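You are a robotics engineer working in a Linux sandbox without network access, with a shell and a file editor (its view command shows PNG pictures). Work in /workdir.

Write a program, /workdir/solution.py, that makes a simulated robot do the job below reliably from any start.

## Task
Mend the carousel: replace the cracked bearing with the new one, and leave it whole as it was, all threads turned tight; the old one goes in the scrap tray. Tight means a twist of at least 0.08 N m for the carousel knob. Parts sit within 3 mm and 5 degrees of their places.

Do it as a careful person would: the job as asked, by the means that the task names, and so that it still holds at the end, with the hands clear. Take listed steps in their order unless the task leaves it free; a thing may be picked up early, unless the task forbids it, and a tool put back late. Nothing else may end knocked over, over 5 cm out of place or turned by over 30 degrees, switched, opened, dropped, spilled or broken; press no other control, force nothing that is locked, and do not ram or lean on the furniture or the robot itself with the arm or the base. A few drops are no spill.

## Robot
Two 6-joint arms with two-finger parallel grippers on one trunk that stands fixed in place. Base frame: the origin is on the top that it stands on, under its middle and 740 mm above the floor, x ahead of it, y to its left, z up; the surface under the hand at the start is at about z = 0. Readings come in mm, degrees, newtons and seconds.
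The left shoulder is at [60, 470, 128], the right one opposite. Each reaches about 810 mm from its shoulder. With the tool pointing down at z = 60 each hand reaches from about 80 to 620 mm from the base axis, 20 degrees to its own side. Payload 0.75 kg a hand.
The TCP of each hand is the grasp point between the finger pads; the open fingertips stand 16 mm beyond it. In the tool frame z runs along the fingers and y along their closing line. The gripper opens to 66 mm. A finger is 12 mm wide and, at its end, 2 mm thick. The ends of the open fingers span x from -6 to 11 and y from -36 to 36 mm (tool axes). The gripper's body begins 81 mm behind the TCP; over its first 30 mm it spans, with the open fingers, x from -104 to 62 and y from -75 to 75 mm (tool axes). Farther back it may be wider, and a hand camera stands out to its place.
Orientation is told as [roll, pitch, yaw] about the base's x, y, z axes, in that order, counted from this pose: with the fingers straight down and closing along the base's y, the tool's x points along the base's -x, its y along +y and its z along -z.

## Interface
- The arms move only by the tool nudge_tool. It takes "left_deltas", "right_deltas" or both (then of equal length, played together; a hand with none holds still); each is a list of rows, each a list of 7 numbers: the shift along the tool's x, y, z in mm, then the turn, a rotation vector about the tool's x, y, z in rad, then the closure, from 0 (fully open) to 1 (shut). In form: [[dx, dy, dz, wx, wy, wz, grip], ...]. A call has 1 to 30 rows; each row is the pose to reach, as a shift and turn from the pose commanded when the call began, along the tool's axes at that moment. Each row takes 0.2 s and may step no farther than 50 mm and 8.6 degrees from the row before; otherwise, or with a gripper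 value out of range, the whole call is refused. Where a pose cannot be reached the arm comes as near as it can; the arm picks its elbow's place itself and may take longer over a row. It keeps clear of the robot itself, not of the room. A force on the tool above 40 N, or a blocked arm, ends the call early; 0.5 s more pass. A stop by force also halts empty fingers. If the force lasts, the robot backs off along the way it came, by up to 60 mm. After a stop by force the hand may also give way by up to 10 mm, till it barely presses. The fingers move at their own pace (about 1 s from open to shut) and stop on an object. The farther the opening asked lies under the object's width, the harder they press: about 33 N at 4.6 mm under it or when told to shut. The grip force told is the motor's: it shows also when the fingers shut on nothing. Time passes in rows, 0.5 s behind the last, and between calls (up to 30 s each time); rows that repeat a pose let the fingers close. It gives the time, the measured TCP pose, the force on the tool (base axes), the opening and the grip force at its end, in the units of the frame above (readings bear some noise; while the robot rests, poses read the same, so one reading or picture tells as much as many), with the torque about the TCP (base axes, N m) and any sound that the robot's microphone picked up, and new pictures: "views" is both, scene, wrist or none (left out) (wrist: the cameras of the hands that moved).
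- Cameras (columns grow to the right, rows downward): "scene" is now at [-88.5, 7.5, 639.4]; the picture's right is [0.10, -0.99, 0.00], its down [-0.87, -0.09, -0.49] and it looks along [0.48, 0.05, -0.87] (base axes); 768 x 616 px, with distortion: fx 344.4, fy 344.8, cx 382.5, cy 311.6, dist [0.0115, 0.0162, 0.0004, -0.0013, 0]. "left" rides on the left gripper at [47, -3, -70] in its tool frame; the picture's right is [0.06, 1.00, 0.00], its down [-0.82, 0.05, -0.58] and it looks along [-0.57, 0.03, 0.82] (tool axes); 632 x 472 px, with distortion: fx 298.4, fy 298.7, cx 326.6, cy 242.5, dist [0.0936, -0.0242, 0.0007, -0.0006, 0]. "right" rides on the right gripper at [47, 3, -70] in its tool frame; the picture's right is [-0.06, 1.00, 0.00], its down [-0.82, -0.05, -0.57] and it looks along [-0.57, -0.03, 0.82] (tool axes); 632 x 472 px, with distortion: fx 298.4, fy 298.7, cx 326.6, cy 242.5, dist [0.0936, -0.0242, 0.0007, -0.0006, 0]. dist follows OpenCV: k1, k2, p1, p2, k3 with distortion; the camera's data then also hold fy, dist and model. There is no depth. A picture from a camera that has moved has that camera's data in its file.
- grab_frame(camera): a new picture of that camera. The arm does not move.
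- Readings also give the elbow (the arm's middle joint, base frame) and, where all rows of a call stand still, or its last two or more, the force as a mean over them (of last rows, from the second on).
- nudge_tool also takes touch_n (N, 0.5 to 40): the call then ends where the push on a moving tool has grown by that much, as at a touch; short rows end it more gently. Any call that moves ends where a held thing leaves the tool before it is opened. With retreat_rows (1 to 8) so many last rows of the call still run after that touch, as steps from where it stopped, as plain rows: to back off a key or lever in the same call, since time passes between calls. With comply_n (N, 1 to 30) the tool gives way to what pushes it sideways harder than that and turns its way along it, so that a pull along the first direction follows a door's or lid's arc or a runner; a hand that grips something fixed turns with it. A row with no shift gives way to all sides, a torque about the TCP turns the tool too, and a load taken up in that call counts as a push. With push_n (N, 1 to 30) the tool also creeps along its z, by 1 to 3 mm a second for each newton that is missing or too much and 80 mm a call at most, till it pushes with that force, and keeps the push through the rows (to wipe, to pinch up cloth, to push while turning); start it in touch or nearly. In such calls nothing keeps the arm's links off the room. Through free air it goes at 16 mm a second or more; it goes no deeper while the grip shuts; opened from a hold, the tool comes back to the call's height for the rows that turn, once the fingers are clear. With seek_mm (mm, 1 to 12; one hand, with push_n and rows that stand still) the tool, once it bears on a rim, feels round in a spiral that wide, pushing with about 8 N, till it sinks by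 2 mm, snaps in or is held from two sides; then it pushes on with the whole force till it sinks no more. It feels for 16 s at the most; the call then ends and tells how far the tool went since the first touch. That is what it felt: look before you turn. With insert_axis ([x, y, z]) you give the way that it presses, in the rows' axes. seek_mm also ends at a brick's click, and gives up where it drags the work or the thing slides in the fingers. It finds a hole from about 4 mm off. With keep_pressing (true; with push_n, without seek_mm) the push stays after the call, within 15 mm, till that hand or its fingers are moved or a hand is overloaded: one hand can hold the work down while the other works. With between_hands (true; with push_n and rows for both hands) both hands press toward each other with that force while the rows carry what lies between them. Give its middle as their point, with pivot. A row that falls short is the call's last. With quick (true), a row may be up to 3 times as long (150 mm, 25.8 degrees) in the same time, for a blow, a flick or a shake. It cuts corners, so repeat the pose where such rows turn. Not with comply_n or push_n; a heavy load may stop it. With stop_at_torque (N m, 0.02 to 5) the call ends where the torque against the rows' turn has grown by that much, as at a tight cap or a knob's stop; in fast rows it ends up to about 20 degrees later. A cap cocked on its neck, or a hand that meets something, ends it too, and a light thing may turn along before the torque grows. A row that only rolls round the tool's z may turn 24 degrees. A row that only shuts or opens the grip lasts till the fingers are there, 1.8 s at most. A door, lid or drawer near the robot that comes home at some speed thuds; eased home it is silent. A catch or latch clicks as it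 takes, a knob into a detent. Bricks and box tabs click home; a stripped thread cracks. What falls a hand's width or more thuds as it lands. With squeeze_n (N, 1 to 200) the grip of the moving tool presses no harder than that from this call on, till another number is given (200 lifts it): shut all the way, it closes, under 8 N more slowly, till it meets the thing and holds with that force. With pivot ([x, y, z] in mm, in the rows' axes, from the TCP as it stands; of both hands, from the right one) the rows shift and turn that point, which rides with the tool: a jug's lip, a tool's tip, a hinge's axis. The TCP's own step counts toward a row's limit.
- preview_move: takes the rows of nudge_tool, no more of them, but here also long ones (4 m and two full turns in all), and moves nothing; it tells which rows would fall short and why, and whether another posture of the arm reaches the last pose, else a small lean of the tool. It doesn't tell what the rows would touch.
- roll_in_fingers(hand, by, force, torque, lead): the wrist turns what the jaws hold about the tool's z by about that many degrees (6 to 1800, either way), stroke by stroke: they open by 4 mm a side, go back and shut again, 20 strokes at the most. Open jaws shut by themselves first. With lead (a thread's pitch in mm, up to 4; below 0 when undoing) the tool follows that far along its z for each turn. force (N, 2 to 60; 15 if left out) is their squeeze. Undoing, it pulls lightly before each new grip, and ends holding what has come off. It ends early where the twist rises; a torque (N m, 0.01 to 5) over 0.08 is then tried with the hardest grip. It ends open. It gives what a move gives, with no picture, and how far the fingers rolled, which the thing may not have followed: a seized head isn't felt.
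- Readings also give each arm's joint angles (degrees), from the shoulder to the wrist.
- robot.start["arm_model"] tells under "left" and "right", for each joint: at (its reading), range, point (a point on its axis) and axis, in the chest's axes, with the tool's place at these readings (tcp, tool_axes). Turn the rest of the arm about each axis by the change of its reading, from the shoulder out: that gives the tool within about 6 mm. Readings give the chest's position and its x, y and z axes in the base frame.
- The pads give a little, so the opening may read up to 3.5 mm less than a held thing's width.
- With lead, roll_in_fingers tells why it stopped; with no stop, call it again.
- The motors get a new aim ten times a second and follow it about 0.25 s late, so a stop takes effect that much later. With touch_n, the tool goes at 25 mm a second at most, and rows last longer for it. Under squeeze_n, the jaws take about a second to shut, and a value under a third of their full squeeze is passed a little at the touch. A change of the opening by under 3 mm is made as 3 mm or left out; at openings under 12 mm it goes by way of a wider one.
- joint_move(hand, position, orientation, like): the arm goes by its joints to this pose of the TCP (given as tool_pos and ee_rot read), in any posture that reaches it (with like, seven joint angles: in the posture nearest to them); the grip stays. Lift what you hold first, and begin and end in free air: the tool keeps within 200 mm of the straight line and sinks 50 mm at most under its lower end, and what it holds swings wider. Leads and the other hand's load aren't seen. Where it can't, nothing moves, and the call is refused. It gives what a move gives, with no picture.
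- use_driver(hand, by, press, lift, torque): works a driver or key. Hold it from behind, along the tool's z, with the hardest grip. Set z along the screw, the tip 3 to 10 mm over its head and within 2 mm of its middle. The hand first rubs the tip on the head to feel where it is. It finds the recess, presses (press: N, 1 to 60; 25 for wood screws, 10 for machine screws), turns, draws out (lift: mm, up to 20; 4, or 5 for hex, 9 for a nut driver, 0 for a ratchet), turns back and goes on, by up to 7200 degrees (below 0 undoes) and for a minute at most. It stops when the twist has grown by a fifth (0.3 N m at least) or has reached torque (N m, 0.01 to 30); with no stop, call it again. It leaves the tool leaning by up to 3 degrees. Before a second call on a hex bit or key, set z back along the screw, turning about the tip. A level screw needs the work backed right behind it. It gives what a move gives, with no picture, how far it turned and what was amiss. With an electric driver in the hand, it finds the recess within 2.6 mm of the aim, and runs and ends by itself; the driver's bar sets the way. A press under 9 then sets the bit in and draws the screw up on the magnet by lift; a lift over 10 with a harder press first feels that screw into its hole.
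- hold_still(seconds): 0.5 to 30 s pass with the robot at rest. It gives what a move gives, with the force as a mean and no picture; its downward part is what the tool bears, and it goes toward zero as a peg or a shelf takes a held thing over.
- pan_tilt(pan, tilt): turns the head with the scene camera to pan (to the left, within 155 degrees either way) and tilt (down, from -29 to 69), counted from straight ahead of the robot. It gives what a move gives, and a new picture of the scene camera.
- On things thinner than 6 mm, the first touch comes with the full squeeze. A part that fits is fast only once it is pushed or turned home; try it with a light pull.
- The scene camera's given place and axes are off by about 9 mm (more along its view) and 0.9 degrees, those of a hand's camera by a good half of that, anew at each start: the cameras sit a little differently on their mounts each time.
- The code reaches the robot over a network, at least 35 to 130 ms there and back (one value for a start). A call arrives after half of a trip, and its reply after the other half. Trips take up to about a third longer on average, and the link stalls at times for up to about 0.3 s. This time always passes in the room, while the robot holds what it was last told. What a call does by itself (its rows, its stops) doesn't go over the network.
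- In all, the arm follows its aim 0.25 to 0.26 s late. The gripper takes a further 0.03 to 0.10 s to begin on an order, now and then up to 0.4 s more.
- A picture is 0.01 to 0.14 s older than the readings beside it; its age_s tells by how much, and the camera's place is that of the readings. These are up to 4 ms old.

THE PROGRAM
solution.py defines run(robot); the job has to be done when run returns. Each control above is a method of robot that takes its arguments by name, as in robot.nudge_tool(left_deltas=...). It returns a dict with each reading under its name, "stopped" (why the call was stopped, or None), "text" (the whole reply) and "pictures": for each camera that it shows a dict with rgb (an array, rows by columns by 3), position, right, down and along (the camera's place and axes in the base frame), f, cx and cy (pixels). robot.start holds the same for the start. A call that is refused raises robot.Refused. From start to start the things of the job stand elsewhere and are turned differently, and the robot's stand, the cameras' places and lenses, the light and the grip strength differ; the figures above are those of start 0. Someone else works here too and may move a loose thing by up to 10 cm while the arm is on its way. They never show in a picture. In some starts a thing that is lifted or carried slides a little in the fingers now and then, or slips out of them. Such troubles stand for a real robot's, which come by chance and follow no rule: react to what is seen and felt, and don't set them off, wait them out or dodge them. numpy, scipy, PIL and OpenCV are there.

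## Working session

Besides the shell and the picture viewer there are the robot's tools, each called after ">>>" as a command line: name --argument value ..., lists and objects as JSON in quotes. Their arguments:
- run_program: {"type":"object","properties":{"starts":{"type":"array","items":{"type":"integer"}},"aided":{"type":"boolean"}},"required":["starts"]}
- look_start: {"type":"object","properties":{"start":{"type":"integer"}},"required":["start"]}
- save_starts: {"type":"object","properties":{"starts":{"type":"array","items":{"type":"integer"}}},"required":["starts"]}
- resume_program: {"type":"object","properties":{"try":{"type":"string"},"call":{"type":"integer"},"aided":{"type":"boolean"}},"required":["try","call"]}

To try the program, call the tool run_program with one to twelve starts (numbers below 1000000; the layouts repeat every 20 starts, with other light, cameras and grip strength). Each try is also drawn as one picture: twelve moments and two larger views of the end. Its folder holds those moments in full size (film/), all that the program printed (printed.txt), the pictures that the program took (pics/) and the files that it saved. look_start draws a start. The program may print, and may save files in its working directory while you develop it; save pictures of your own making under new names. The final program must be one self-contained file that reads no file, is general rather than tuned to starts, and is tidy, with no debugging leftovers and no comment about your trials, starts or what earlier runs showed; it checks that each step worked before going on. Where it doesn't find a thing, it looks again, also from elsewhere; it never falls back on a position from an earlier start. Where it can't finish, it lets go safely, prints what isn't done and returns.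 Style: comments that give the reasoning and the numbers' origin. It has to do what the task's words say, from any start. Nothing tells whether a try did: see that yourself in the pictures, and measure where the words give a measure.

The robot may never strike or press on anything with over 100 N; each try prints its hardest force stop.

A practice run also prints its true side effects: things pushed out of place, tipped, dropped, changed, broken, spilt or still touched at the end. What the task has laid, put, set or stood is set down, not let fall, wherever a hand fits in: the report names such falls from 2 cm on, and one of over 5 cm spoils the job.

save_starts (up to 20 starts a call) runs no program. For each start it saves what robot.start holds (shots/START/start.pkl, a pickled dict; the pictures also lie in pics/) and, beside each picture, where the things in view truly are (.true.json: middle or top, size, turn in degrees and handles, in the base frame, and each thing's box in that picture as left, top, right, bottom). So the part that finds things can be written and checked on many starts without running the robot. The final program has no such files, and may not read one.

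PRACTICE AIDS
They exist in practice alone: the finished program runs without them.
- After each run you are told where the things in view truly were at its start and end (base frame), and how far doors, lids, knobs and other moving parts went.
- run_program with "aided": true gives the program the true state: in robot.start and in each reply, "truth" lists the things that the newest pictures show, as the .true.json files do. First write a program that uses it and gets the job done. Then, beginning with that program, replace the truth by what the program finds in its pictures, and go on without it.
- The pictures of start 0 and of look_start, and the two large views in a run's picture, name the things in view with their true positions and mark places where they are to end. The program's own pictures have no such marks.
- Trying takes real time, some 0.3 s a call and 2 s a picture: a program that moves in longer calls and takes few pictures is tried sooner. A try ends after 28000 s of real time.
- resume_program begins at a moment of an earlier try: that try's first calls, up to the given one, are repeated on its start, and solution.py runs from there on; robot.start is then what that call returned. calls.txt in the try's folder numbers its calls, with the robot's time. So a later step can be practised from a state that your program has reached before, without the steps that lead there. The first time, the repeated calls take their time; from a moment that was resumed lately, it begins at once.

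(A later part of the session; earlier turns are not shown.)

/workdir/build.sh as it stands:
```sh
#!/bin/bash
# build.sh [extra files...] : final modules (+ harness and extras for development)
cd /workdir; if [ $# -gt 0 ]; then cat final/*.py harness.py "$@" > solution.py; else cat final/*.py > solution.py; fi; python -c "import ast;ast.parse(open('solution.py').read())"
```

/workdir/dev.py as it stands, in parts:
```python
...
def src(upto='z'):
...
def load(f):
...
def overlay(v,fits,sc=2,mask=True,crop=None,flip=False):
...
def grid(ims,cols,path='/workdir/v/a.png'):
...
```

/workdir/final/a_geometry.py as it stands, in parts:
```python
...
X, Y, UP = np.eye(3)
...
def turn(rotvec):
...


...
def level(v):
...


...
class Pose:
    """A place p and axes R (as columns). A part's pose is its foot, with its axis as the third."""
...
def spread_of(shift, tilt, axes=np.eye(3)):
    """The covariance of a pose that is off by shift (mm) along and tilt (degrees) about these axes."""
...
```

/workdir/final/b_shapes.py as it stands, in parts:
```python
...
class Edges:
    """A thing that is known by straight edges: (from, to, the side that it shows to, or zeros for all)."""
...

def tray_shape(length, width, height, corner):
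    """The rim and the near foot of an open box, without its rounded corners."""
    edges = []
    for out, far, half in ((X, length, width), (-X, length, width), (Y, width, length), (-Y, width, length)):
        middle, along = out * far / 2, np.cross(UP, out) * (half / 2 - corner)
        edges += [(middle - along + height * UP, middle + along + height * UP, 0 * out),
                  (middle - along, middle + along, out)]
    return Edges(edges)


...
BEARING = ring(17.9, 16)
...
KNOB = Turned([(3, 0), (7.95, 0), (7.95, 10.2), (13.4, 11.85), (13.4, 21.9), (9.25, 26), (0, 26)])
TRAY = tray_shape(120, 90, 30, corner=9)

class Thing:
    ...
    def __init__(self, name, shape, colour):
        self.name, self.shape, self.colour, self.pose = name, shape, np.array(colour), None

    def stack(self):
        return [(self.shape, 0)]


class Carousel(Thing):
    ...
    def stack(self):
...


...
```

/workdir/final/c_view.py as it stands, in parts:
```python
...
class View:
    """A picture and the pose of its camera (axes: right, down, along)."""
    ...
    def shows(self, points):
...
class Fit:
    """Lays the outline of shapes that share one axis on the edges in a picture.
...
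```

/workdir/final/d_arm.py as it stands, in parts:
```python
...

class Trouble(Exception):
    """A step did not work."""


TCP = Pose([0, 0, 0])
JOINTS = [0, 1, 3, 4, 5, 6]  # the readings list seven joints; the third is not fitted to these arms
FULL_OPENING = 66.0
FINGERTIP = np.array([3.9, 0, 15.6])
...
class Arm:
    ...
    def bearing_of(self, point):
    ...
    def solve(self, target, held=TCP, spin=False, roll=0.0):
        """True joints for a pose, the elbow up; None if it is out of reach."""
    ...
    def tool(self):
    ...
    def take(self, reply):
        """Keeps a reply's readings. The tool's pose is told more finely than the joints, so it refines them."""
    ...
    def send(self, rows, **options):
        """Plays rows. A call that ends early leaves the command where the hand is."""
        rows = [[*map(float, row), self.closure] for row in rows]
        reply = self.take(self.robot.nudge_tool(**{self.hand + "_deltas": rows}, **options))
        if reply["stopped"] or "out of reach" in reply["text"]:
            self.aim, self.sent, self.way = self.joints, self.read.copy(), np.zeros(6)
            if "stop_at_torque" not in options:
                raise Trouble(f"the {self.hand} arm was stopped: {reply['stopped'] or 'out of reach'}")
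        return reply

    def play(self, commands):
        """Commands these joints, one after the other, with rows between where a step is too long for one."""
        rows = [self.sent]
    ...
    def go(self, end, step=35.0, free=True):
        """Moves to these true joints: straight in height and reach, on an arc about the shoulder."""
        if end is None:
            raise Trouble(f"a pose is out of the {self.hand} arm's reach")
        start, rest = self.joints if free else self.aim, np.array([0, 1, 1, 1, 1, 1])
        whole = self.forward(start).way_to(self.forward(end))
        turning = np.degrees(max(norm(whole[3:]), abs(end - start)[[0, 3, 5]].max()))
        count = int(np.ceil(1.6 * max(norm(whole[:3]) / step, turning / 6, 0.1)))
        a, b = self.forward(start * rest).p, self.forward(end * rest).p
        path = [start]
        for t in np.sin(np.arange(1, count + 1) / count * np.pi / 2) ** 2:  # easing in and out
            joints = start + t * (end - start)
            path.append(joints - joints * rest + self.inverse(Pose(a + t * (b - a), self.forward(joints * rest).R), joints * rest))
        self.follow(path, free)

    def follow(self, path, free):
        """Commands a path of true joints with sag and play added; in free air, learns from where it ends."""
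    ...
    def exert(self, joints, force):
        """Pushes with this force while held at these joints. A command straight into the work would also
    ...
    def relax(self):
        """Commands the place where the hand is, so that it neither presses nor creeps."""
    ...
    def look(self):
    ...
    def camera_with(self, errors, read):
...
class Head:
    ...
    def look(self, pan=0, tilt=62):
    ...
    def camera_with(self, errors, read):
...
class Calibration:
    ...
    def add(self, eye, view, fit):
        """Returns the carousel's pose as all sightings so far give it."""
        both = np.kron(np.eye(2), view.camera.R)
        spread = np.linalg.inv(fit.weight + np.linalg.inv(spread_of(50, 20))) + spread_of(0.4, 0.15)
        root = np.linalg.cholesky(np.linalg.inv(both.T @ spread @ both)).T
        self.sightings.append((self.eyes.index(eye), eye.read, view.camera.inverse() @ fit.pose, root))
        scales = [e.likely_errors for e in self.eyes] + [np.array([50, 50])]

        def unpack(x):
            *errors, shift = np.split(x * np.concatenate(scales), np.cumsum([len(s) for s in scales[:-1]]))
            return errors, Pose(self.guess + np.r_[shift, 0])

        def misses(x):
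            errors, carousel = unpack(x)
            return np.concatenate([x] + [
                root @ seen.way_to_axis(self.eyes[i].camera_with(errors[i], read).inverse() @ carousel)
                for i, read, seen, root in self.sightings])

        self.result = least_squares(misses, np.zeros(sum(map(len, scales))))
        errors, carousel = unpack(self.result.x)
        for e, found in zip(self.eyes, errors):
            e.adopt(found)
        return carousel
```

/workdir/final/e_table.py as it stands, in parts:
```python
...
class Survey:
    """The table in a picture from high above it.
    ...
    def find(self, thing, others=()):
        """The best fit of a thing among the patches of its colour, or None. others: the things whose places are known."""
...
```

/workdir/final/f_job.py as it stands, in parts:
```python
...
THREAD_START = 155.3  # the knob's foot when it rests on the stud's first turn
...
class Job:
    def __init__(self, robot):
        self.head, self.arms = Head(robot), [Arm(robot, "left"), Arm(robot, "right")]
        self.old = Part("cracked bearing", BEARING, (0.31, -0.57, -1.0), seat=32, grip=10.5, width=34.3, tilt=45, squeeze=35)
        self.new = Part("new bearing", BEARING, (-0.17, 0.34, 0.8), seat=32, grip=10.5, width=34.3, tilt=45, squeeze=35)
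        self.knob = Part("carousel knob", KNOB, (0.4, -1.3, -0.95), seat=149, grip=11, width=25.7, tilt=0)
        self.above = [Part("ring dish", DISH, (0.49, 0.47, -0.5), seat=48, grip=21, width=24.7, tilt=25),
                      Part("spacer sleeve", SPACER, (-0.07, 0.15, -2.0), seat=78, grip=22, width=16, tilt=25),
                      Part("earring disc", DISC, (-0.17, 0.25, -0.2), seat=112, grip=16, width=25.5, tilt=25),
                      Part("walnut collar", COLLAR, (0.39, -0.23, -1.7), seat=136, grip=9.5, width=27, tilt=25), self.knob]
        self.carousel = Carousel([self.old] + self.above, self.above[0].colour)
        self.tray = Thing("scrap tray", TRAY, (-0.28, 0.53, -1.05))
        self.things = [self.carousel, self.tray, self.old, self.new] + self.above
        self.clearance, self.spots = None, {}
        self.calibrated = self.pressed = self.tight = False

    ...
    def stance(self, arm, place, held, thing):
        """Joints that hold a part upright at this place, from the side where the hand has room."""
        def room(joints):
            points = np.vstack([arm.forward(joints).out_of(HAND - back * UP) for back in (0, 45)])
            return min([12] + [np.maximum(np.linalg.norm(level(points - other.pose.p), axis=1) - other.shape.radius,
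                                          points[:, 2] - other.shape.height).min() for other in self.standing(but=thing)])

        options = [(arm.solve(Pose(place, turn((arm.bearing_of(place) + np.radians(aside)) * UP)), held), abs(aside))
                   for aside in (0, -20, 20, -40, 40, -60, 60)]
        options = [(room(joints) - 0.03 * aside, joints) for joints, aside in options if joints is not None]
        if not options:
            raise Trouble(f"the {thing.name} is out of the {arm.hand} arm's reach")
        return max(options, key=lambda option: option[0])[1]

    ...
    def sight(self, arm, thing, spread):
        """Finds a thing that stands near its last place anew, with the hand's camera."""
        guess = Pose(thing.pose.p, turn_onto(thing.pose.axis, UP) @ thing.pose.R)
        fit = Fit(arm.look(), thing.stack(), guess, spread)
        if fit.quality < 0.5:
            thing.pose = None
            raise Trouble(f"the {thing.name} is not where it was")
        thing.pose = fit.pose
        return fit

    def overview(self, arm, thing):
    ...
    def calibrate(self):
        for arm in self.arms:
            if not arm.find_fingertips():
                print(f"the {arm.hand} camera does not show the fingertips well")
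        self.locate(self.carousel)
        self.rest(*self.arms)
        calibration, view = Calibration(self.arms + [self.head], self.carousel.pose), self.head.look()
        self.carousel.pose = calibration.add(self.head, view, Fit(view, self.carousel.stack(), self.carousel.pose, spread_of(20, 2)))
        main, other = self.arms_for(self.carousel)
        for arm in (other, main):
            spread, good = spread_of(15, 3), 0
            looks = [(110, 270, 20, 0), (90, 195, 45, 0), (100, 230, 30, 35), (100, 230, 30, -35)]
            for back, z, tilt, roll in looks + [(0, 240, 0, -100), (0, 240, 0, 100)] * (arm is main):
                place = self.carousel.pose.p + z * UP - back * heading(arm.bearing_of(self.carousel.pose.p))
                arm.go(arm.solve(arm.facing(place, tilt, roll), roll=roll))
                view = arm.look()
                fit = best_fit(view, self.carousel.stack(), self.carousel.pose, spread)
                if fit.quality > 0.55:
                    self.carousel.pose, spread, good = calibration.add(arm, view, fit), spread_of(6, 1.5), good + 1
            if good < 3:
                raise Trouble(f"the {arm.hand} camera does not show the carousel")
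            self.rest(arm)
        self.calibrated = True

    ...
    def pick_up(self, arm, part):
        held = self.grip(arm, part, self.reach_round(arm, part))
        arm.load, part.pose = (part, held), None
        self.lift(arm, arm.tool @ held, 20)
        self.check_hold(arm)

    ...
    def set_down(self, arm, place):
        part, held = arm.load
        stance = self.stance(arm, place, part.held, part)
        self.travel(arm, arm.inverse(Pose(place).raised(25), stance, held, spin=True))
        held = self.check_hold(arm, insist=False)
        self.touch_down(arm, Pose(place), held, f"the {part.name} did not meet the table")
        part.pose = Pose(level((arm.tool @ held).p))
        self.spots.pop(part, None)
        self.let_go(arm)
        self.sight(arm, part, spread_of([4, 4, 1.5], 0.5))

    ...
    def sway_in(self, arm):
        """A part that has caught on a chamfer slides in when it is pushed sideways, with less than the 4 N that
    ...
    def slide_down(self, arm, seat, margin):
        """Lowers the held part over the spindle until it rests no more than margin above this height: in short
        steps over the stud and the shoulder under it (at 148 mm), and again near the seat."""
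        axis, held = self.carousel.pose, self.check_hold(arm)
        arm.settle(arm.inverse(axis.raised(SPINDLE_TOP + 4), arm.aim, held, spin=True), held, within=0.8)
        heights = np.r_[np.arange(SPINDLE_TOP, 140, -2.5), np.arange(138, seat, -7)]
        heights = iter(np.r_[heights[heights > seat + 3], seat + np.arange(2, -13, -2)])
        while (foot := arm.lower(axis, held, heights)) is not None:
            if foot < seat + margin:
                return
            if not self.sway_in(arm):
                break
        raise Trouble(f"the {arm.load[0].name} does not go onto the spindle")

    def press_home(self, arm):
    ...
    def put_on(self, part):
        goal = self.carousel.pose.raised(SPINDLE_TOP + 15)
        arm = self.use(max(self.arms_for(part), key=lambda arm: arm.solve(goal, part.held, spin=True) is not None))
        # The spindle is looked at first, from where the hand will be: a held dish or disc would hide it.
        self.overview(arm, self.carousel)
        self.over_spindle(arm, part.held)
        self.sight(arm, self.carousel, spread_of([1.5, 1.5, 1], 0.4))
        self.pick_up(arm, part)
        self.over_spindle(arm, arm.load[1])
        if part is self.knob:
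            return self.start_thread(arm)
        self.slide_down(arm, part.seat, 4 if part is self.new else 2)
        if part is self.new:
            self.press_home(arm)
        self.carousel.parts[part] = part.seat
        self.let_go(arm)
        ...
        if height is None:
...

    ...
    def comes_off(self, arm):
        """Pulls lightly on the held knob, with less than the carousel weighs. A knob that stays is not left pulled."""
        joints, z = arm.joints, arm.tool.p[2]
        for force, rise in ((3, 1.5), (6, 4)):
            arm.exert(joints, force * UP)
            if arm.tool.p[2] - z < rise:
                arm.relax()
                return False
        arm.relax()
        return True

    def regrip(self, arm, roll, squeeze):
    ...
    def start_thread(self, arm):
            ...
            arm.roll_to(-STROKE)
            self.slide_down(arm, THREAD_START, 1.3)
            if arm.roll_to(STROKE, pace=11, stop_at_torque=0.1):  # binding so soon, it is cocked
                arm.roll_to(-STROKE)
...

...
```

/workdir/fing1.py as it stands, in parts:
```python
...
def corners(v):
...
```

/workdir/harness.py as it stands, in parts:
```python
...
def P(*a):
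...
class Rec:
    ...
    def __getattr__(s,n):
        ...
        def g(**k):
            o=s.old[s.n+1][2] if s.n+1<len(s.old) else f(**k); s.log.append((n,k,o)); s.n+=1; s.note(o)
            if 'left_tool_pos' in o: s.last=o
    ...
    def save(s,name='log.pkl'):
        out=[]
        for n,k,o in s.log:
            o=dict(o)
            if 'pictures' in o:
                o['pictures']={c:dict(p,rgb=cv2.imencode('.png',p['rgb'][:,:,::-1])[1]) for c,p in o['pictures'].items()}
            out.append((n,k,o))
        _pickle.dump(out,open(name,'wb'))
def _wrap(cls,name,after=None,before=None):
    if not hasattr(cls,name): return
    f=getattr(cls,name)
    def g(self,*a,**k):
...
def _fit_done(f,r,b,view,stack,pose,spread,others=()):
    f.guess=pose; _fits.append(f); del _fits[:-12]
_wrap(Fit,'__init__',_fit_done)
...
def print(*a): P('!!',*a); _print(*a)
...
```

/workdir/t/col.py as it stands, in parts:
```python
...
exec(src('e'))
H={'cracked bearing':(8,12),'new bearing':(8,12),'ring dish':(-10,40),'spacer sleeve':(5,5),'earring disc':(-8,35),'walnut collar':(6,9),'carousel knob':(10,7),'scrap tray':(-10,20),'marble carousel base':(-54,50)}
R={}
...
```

```bash
cd /workdir && rm -rf final_bak2 && cp -r final final_bak2 && python - <<'E'
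import re
def sub(f,a,b):
    s=open(f).read(); assert s.count(a)==1,(f,a,s.count(a)); open(f,'w').write(s.replace(a,b))
J='final/f_job.py'; A='final/d_arm.py'; B='final/b_shapes.py'
sub(B,'''def tray_shape(length, width, height, corner):
    """The rim and the near foot of an open box, without its rounded corners."""
    edges = []
    for out, far, half in ((X, length, width), (-X, length, width), (Y, width, length), (-Y, width, length)):
        middle, along = out * far / 2, np.cross(UP, out) * (half / 2 - corner)
        edges += [(middle - along + height * UP, middle + along + height * UP, 0 * out),
                  (middle - along, middle + along, out)]
    return Edges(edges)
''','''def tray_shape(length, width, height, wall, corner):
    """An open box without its rounded corners. Of a wall's rounded rim, the edge that is turned away from the eye shows."""
    edges = []
    for out, far, half in ((X, length, width), (-X, length, width), (Y, width, length), (-Y, width, length)):
        foot, along = out * far / 2, np.cross(UP, out) * (half / 2 - corner)
        for middle, side in ((foot, out), (foot + height * UP, -out), (foot + height * UP - wall * out, out)):
            edges.append((middle - along, middle + along, side))
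    return Edges(edges)
''')
sub(B,'tray_shape(120, 90, 30, corner=9)','tray_shape(120, 90, 29, wall=4.5, corner=9)')
sub(B,'''        self.name, self.shape, self.colour, self.pose = name, shape, np.array(colour), None
''','''        self.name, self.shape, self.colour, self.pose = name, shape, np.array(colour), None
        self.side = None  # the bearing of the hand that has set it down
''')
sub(A,'''class Trouble(Exception):
    """A step did not work."""
''','''class Trouble(Exception):
    """A step did not work."""


class FellShort(Trouble):
    """The robot found no joints for a row."""
''')
sub(A,'''        if reply["stopped"] or "out of reach" in reply["text"]:
            self.aim, self.sent, self.way = self.joints, self.read.copy(), np.zeros(6)
            if "stop_at_torque" not in options:
                raise Trouble(f"the {self.hand} arm was stopped: {reply['stopped'] or 'out of reach'}")
        return reply
''','''        if reply["stopped"] or "out of reach" in reply["text"]:
            self.aim, self.sent, self.way = self.joints, self.read.copy(), np.zeros(6)
            if not reply["stopped"]:
                raise FellShort(f"the {self.hand} arm fell short of a pose")
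            if "stop_at_torque" not in options:
                raise Trouble(f"the {self.hand} arm was stopped: {reply['stopped']}")
        return reply
''')
sub(A,'''            raise Trouble(f"a pose is out of the {self.hand} arm's reach")
        start, rest = self.joints if free else self.aim, np.array([0, 1, 1, 1, 1, 1])
        whole''','''            raise Trouble(f"a pose is out of the {self.hand} arm's reach")
        try:
            self.follow(self.path(self.joints if free else self.aim, end, step), free)
        except FellShort:  # that may happen to a row in which the rolling joints line up exactly
            self.follow(self.path(self.joints, end, step), free)

    def path(self, start, end, step):
        """Straight in height and reach, on an arc about the shoulder."""
        rest = np.array([0, 1, 1, 1, 1, 1])
        whole''')
sub(A,'"""Moves to these true joints: straight in height and reach, on an arc about the shoulder."""','"""Moves to these true joints, by about step mm a row; free: through free air."""')
sub(A,'''        self.follow(path, free)

    def follow''','''        return path

    def follow''')
sub(A,'''        errors, carousel = unpack(self.result.x)
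''','''        if self.result.cost > 10 * len(self.sightings):  # chance gives 2.5 for the five measures of each
            raise Trouble("the sightings of the carousel do not agree")
        errors, carousel = unpack(self.result.x)
''')
sub(J,'''        options = [(arm.solve(Pose(place, turn((arm.bearing_of(place) + np.radians(aside)) * UP)), held), abs(aside))
                   for aside in (0, -20, 20, -40, 40, -60, 60)]
''','''        # Taken from the side that it was set down from, a part goes back on the spindle turned as it was.
        bearing = arm.bearing_of(place)
        best = 0 if thing.side is None else np.clip(np.degrees(thing.side - bearing), -60, 60)
        options = [(arm.solve(Pose(place, turn((bearing + np.radians(aside)) * UP)), held), abs(aside - best))
                   for aside in (best, 0, -20, 20, -40, 40, -60, 60)]
''')
sub(J,'''        fit = Fit(arm.look(), thing.stack(), guess, spread)
''','''        view = arm.look()
        fit = Fit(view, thing.stack(), guess, spread, [(arm.load[0].shape, arm.tool @ arm.load[1])] if arm.load else [])
''')
sub(J,'''        arm.load, part.pose = (part, held), None
''','''        arm.load, part.pose, part.side = (part, held), None, None
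''')
sub(J,'''        part.pose = Pose(level((arm.tool @ held).p))
''','''        part.pose, part.side = Pose(level((arm.tool @ held).p)), np.arctan2(-arm.tool.R[0, 1], arm.tool.R[1, 1])
''')
sub(J,'''        """Lowers the held part over the spindle until it rests no more than margin above this height: in short
        steps over the stud and the shoulder under it (at 148 mm), and again near the seat."""''',
'''        """Lowers the held part over the spindle: in short steps over the stud and the shoulder under it (at 148 mm),
        and again near the seat. Returns whether it came to rest no more than margin above that."""''')
sub(J,'''            if foot < seat + margin:
                return
            if not self.sway_in(arm):
                break
        raise Trouble(f"the {arm.load[0].name} does not go onto the spindle")
''','''            if foot < seat + margin or not self.sway_in(arm):
                return foot < seat + margin
        return False
''')
sub(J,'''        self.slide_down(arm, part.seat, 4 if part is self.new else 2)
''','''        if not self.slide_down(arm, part.seat, 4 if part is self.new else 2):
            raise Trouble(f"the {part.name} does not go onto the spindle")
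''')
sub(J,'''        """Pulls lightly on the held knob, with less than the carousel weighs. A knob that stays is not left pulled."""
        joints, z = arm.joints, arm.tool.p[2]
        for force, rise in ((3, 1.5), (6, 4)):
            arm.exert(joints, force * UP)
            if arm.tool.p[2] - z < rise:
                arm.relax()
                return False
        arm.relax()
        return True
''','''        """Pulls on the held knob with less than the 12 N that the base weighs, and no harder than it takes to be sure."""
        joints, z = arm.joints, arm.tool.p[2]
        for force in (3.5, 6, 8.5):
            arm.exert(joints, force * UP)
            rise = arm.tool.p[2] - z
            if not 0.5 < rise < 3.5:
                break
        if 0.5 < rise < 3.5:
            arm.exert(joints, -2 * UP)
        arm.relax()
        return rise >= 3.5
''')
sub(J,'''            self.slide_down(arm, THREAD_START, 1.3)
''','''            self.slide_down(arm, THREAD_START, 2.5)  # if it rests a little high, the turn may still bring it in
''')
H='harness.py'
sub(H,"f.guess=pose; _fits.append(f); del _fits[:-12]","f.guess=pose; _fits[:]=[g for g in _fits[-11:] if g.view is f.view]+[f]")
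sub(H,"s.log.append((n,k,o)); s.n+=1","s.log.append((n,k,_small(o))); s.n+=1")
sub(H,'''        out=[]
        for n,k,o in s.log:
            o=dict(o)
            if 'pictures' in o:
                o['pictures']={c:dict(p,rgb=cv2.imencode('.png',p['rgb'][:,:,::-1])[1]) for c,p in o['pictures'].items()}
            out.append((n,k,o))
        _pickle.dump(out,open(name,'wb'))
''','''        _pickle.dump([(n,k,_small(o)) for n,k,o in s.log],open(name,'wb'))
def _small(o):
    return dict(o,pictures={c:dict(p,rgb=cv2.imencode('.png',p['rgb'][:,:,::-1])[1] if p['rgb'].ndim==3 else p['rgb']) for c,p in o.get('pictures',{}).items()})
''')
E
cat > t/lib.py <<'E'
# offline: rebuild job state and views from a logged run
from dev import *
import dev,os
exec(src())
dev.G=globals()
class _Up(pickle.Unpickler):
    def persistent_load(s,k): return None if k=='robot' else globals()[k]
_logs={}
def log(run):
    if run not in _logs: _logs.clear(); _logs[run]=pickle.load(open(f'/workdir/runs/{run}/log.pkl','rb'))
    return _logs[run]
def state(run,n):
    ks=sorted(int(f[:-4]) for f in os.listdir(f'/workdir/runs/{run}/snap')); k=max([x for x in ks if x<=n and x>0] or [ks[1]])
    return _Up(open(f'/workdir/runs/{run}/snap/{k}.pkl','rb')).load()
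def truth(run,n):
    T={}
    for _,_,o in log(run)[:n+1]:
        for t in o.get('truth',[]) or []: T[t['name']]=t
    return T
def view_at(run,n,j=None):
    j=j or state(run,n); o=log(run)[n][2]; (c,p),=o['pictures'].items()
    p=dict(p,rgb=cv2.imdecode(p['rgb'],1)[:,:,::-1].copy()); o=dict(o,pictures={c:p})
    if c=='scene':
        v=View(p); v.camera=j.head.camera_with(j.head.errors,v.camera); return j,j.head,v
    a=j.arms[c=='right']; a.take(o); a.send=lambda *x,**k:o; v=a.look(); return j,a,v
E
cat > t/tray.py <<'E'
from lib import *
ims=[]
for run in ['023_start10','024_start31','024_start34','024_start37','024_start38']:
    for l in open(f'runs/{run}/dev.txt'):
        if 'sight r scrap tray' in l or 'find scrap' in l:
            n=int(l.split()[0]); j,a,v=view_at(run,n); t=truth(run,n)['scrap tray']
            if a is j.head:
                f=Survey(v).find(j.tray); 
            else:
                oth=[(BEARING,a.tool@j.old.held)] if a.opening<40 else []
                f=Fit(v,j.tray.stack(),Pose([t['centre'][0]+5,t['centre'][1]-6,-2],turn(np.radians(t['yaw']+3)*UP)),spread_of([8,8,1.5],[.5,.5,6]),oth)
            print(run,n,a.__class__.__name__,round(f.quality,2),f.pose.p-np.r_[t['centre'][:2],0],'frame',j.carousel.pose.p[:2]-truth(run,n)['marble carousel base']['centre'][:2])
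            ims.append(overlay(v,[f],2,crop=(400,340)))
grid(ims,4)
E
cat py; PYTHONPATH=t ./py t/tray.py
```

```text
#!/bin/bash
cd /workdir && PYTHONPATH=$PYTHONPATH:/workdir exec python "$@"Traceback (most recent call last):
  File "/workdir/t/tray.py", line 1, in <module>
    from lib import *
  File "/workdir/t/lib.py", line 2, in <module>
    from dev import *
  File "/workdir/dev.py", line 1, in <module>
    import glob,pickle,json,sys,time,numpy as np,cv2
ModuleNotFoundError: No module named 'cv2'
```

```bash
cd /workdir && ./py t/tray.py
```

```text
023_start10 33 Head 0.83 [ 0.05  1.27 -2.89] frame [ 0.8  -1.15]
023_start10 294 Arm 0.38 [ 2.21 -1.87 -2.63] frame [ 0.62 -0.29]
023_start10 704 Arm 0.46 [ 1.57 -1.84 -3.18] frame [ 1.76 -1.74]
024_start31 33 Head 0.86 [ 5.21 -1.46 -4.3 ] frame [2.01 1.27]
024_start31 311 Arm 0.52 [ 3.71 -3.52 -2.04] frame [1.24 1.75]
024_start31 866 Arm 0.63 [ 4.65 -3.51  1.23] frame [1.59 0.46]
024_start34 33 Head 0.72 [ 8.33  0.66 -8.93] frame [3.05 0.46]
024_start34 294 Arm 0.42 [ 4.06 -0.25 -1.62] frame [ 2.29 -0.09]
024_start34 777 Arm 0.66 [ 3.41  1.03 -4.11] frame [ 2.45 -0.02]
024_start37 34 Head 0.93 [-3.43  1.39 -6.29] frame [-4.64  2.33]
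024_start37 333 Arm 0.66 [-2.33 -0.76 -1.3 ] frame [-5.24  2.55]
024_start37 353 Head 1.0 [-3.87  2.11 -5.32] frame [-5.24  2.55]
024_start37 372 Arm 0.69 [-2.43 -0.89 -1.44] frame [-5.24  2.55]
024_start37 789 Arm 0.71 [-2.02  2.32 -2.41] frame [-5.4  1.8]
024_start38 33 Head 0.9 [ 7.27 -3.24 -2.17] frame [ 4.08 -2.09]
024_start38 312 Arm 0.44 [ 3.2  -4.28 -2.46] frame [ 2.43 -1.9 ]
024_start38 710 Arm 0.7 [ 2.64 -0.96 -4.43] frame [ 3.95 -2.77]
```

View /workdir/v/a.png

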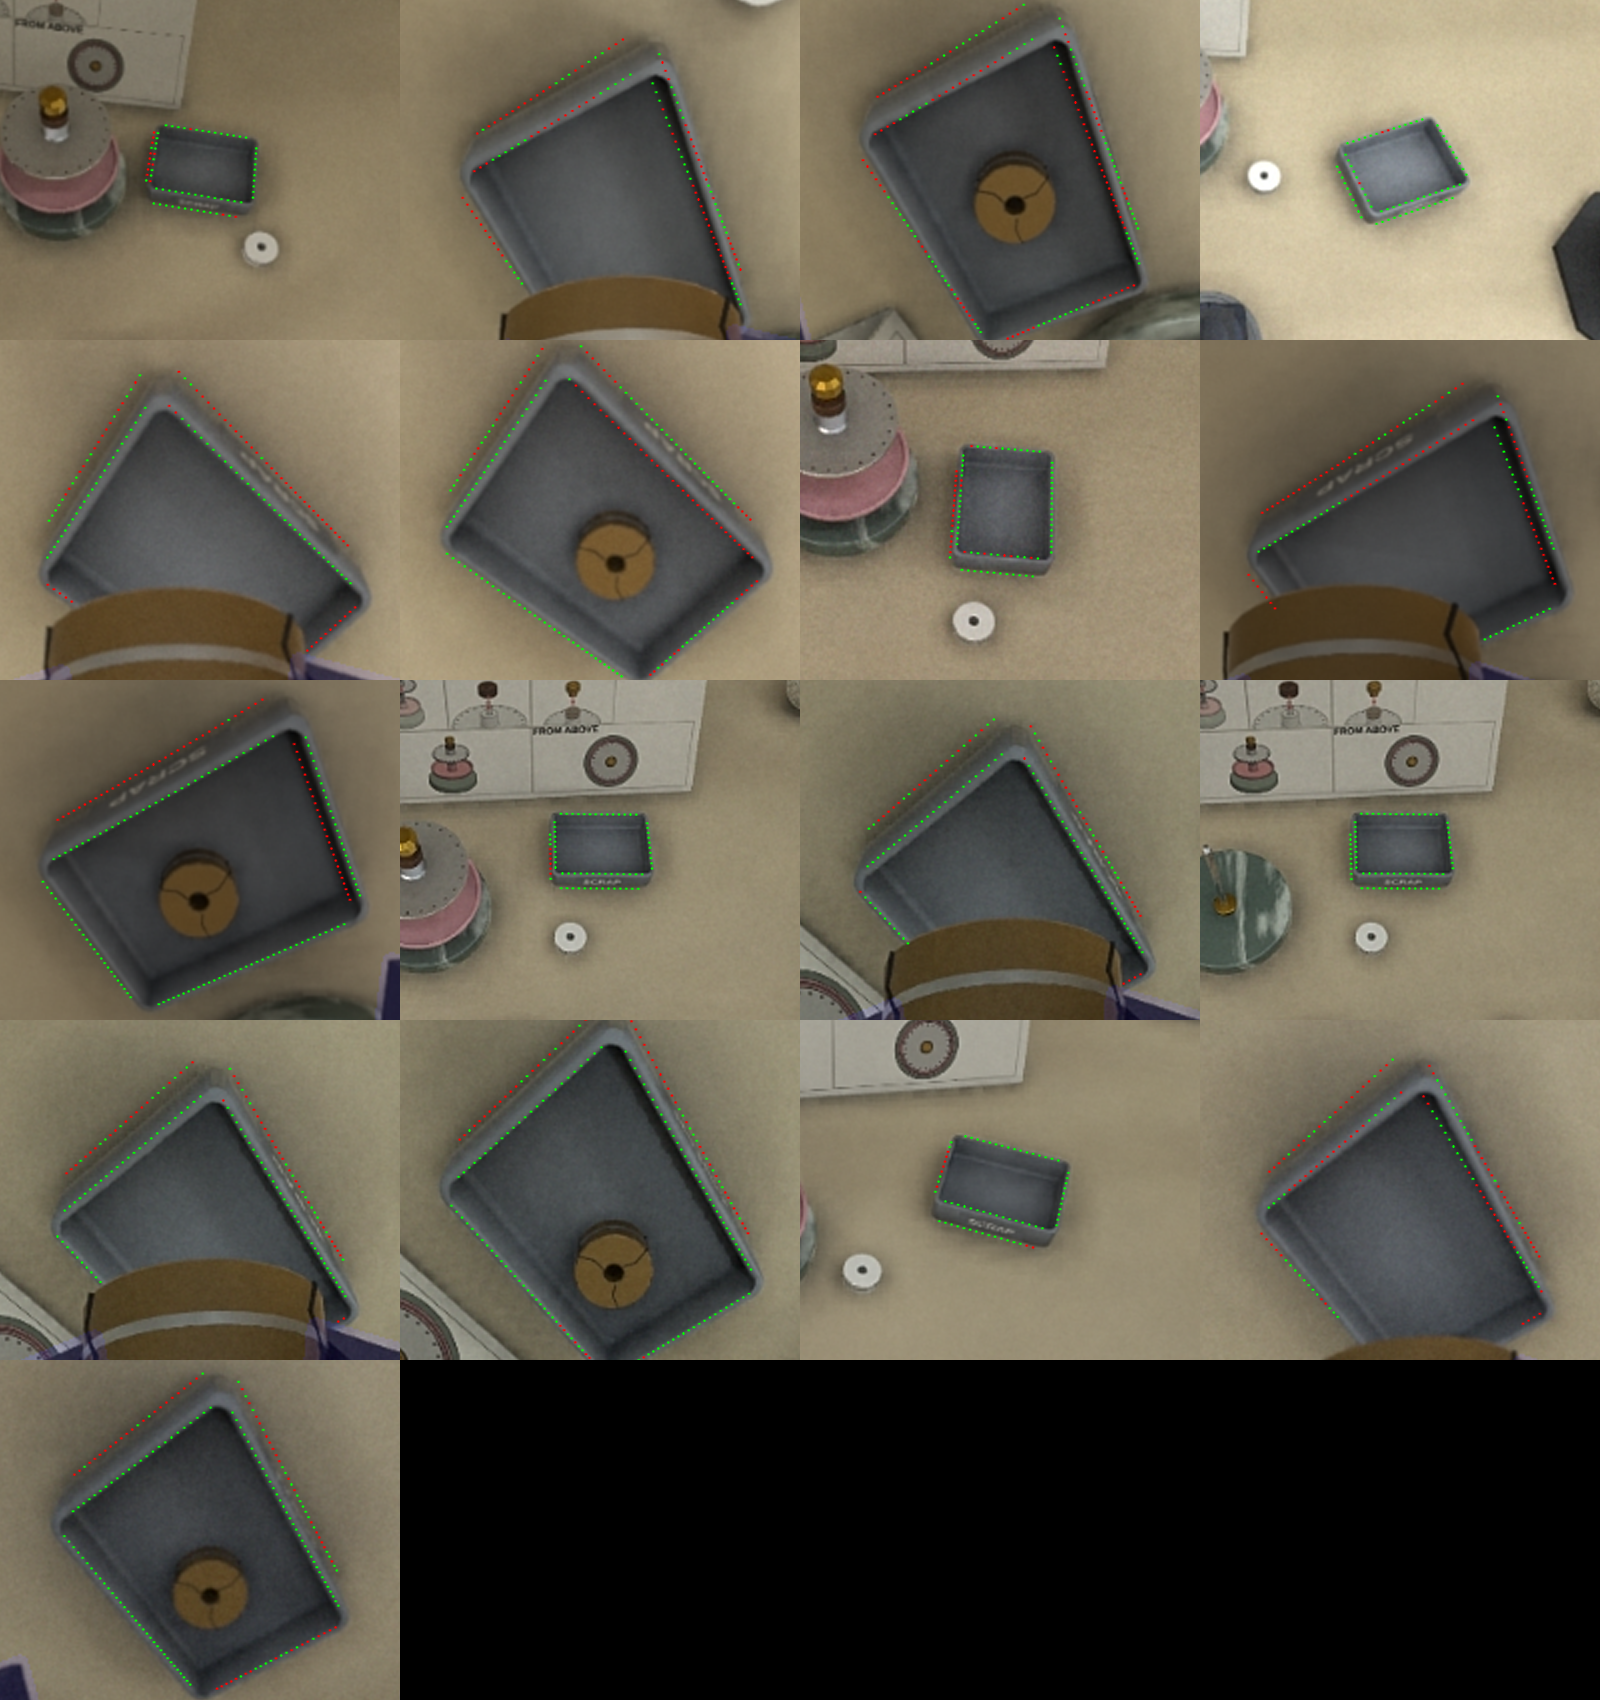

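```bash
cd /workdir && cat > t/tray2.py <<'E'
from lib import *
def mk(P,key):
    edges=[]
    for out, far, half in ((X, 120, 90), (-X, 120, 90), (Y, 90, 120), (-Y, 90, 120)):
        foot, along = out * far / 2, np.cross(UP, out) * (half / 2 - 9)
        for middle, side in [(foot-P['f']*out, out)]*key+[ (foot + P['h'] * UP-P['o']*out, -out), (foot + P['h'] * UP - P['w'] * out, out)]:
            edges.append((middle - along, middle + along, side))
    return [(Edges(edges),0)]
for key in (0,1):
  fits=[]; P=dict(f=0,h=29,o=0,w=3.5)
  for run in ['023_start10','024_start31','024_start34','024_start37','024_start38']:
    for l in open(f'runs/{run}/dev.txt'):
        if 'sight r scrap tray' in l:
            n=int(l.split()[0]); j,a,v=view_at(run,n); t=truth(run,n)['scrap tray']
            oth=[(BEARING,a.tool@j.old.held)] if a.opening<40 else []
            fr=j.carousel.pose.p[:2]-truth(run,n)['marble carousel base']['centre'][:2]
            f=Fit(v,mk(P,key),Pose([*(t['centre'][:2]+fr),0],turn(np.radians(t['yaw'])*UP)),spread_of([3,3,1.5],[.5,.5,2]),oth); v.maps=[]; fits.append((f,key))
  ba(fits,P,mk,['o','w','h']+['f']*key,10,0.3)
  print(np.round([f.pose.p[2] for f,_ in fits],1))
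  grid([overlay(f.view,[f],2,crop=(400,400)) for f,_ in fits],4)
E
./py t/tray2.py
```

```text
{'o': -0.15, 'w': 4.0, 'h': 29.02}
[1.   0.77 0.95 0.98 0.68 0.98 0.92 1.   0.93 0.97 0.87]
[-0.3  0.5  0.7  1.7  0.2  0.2 -1.  -0.9 -0.9 -0.6  0.1]
{'o': -0.24, 'w': 3.21, 'h': 29.39, 'f': 0.31}
[0.84 0.74 0.88 0.91 0.79 0.91 0.72 0.73 0.83 0.74 0.79]
[ 1.3 -0.9  0.1  0.4 -0.8 -1.1  0.  -0.4 -3.   1.4  1.3]
```

```bash
cd /workdir && python - <<'E'
def sub(f,a,b):
    s=open(f).read(); assert s.count(a)==1,(f,a,s.count(a)); open(f,'w').write(s.replace(a,b))
B='final/b_shapes.py'
sub(B,'''    """An open box without its rounded corners. Of a wall's rounded rim, the edge that is turned away from the eye shows."""
    edges = []
    for out, far, half in ((X, length, width), (-X, length, width), (Y, width, length), (-Y, width, length)):
        foot, along = out * far / 2, np.cross(UP, out) * (half / 2 - corner)
        for middle, side in ((foot, out), (foot + height * UP, -out), (foot + height * UP - wall * out, out)):
            edges.append((middle - along, middle + along, side))
''','''    """The rim of an open box, without its corners. It is rounded, so only the edge that is farther from the eye shows."""
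    edges = []
    for out, far, half in ((X, length, width), (-X, length, width), (Y, width, length), (-Y, width, length)):
        outer, along = out * far / 2 + height * UP, np.cross(UP, out) * (half / 2 - corner)
        edges += [(middle - along, middle + along, side) for middle, side in ((outer, -out), (outer - wall * out, out))]
''')
sub(B,'wall=4.5','wall=4')
E
./py t/tray.py; cat t/scenes.py; ls shots
```

```text
023_start10 33 Head 0.85 [ 0.48  0.87 -3.71] frame [ 0.8  -1.15]
023_start10 294 Arm 1.0 [-0.04 -0.42 -0.54] frame [ 0.62 -0.29]
023_start10 704 Arm 0.91 [-0.21  0.66 -5.9 ] frame [ 1.76 -1.74]
024_start31 33 Head 0.9 [1.14 3.8  4.19] frame [2.01 1.27]
024_start31 311 Arm 0.93 [ 3.27  0.12 -3.44] frame [1.24 1.75]
024_start31 866 Arm 0.93 [ 3.1   0.11 -5.23] frame [1.59 0.46]
024_start34 33 Head 0.94 [1.99 3.97 0.82] frame [3.05 0.46]
024_start34 294 Arm 0.55 [ 0.78 -0.   -1.13] frame [ 2.29 -0.09]
024_start34 777 Arm 0.82 [-0.25  2.49 -5.69] frame [ 2.45 -0.02]
024_start37 34 Head 0.83 [-2.53  1.3  -5.78] frame [-4.64  2.33]
024_start37 333 Arm 0.92 [-2.06 -0.1  -1.84] frame [-5.24  2.55]
024_start37 353 Head 0.94 [-2.02  1.45 -6.78] frame [-5.24  2.55]
024_start37 372 Arm 0.96 [-2.14 -0.21 -1.87] frame [-5.24  2.55]
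024_start37 789 Arm 0.94 [-2.17  0.55 -0.93] frame [-5.4  1.8]
024_start38 33 Head 0.87 [ 5.69 -2.39 -0.35] frame [ 4.08 -2.09]
024_start38 312 Arm 0.99 [ 2.35 -1.95 -1.06] frame [ 2.43 -1.9 ]
024_start38 710 Arm 0.61 [ 3.51 -1.01 -3.98] frame [ 3.95 -2.77]
from dev import *
import os
S=[]
for run in sorted(os.listdir('runs')):
    if not os.path.exists(f'runs/{run}/log.pkl') or int(run[:3])<8 or int(run[:3])==9: continue
    L=pickle.load(open(f'runs/{run}/log.pkl','rb')); T={}
    for n,k,o in L:
        for t in o.get('truth',[]) or []: T.setdefault(t['name'],t)
    for n,k,o in L:
        if n=='pan_tilt':
            p=o['pictures']['scene']; p['rgb']=cv2.imdecode(p['rgb'],1)[:,:,::-1].copy(); S.append((run,p,dict(T))); break
pickle.dump(S,open('scenes.pkl','wb')); print(len(S))
0
1
10
11
12
13
14
15
16
17
18
19
2
3
4
5
6
7
8
9
```

```bash
cd /workdir && python - <<'E'
def sub(f,a,b):
    s=open(f).read(); assert s.count(a)==1,(f,a,s.count(a)); open(f,'w').write(s.replace(a,b))
sub('final/f_job.py','''                thing.pose = fit.pose
                return fit
        raise Trouble(f"the {thing.name} is nowhere''','''                thing.pose = Pose(level(fit.pose.p), fit.pose.R)
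                return
        raise Trouble(f"the {thing.name} is nowhere''')
E
./build.sh exp/none.py
(for i in $(seq 1 400); do echo $(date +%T) $(free -m | awk '/Mem/{print $3,$7}') $(ps -eo rss,cmd | grep -c "[p]ython"); sleep 15; done > /tmp/mem.txt 2>&1 &)
```

```text
(no output)
```

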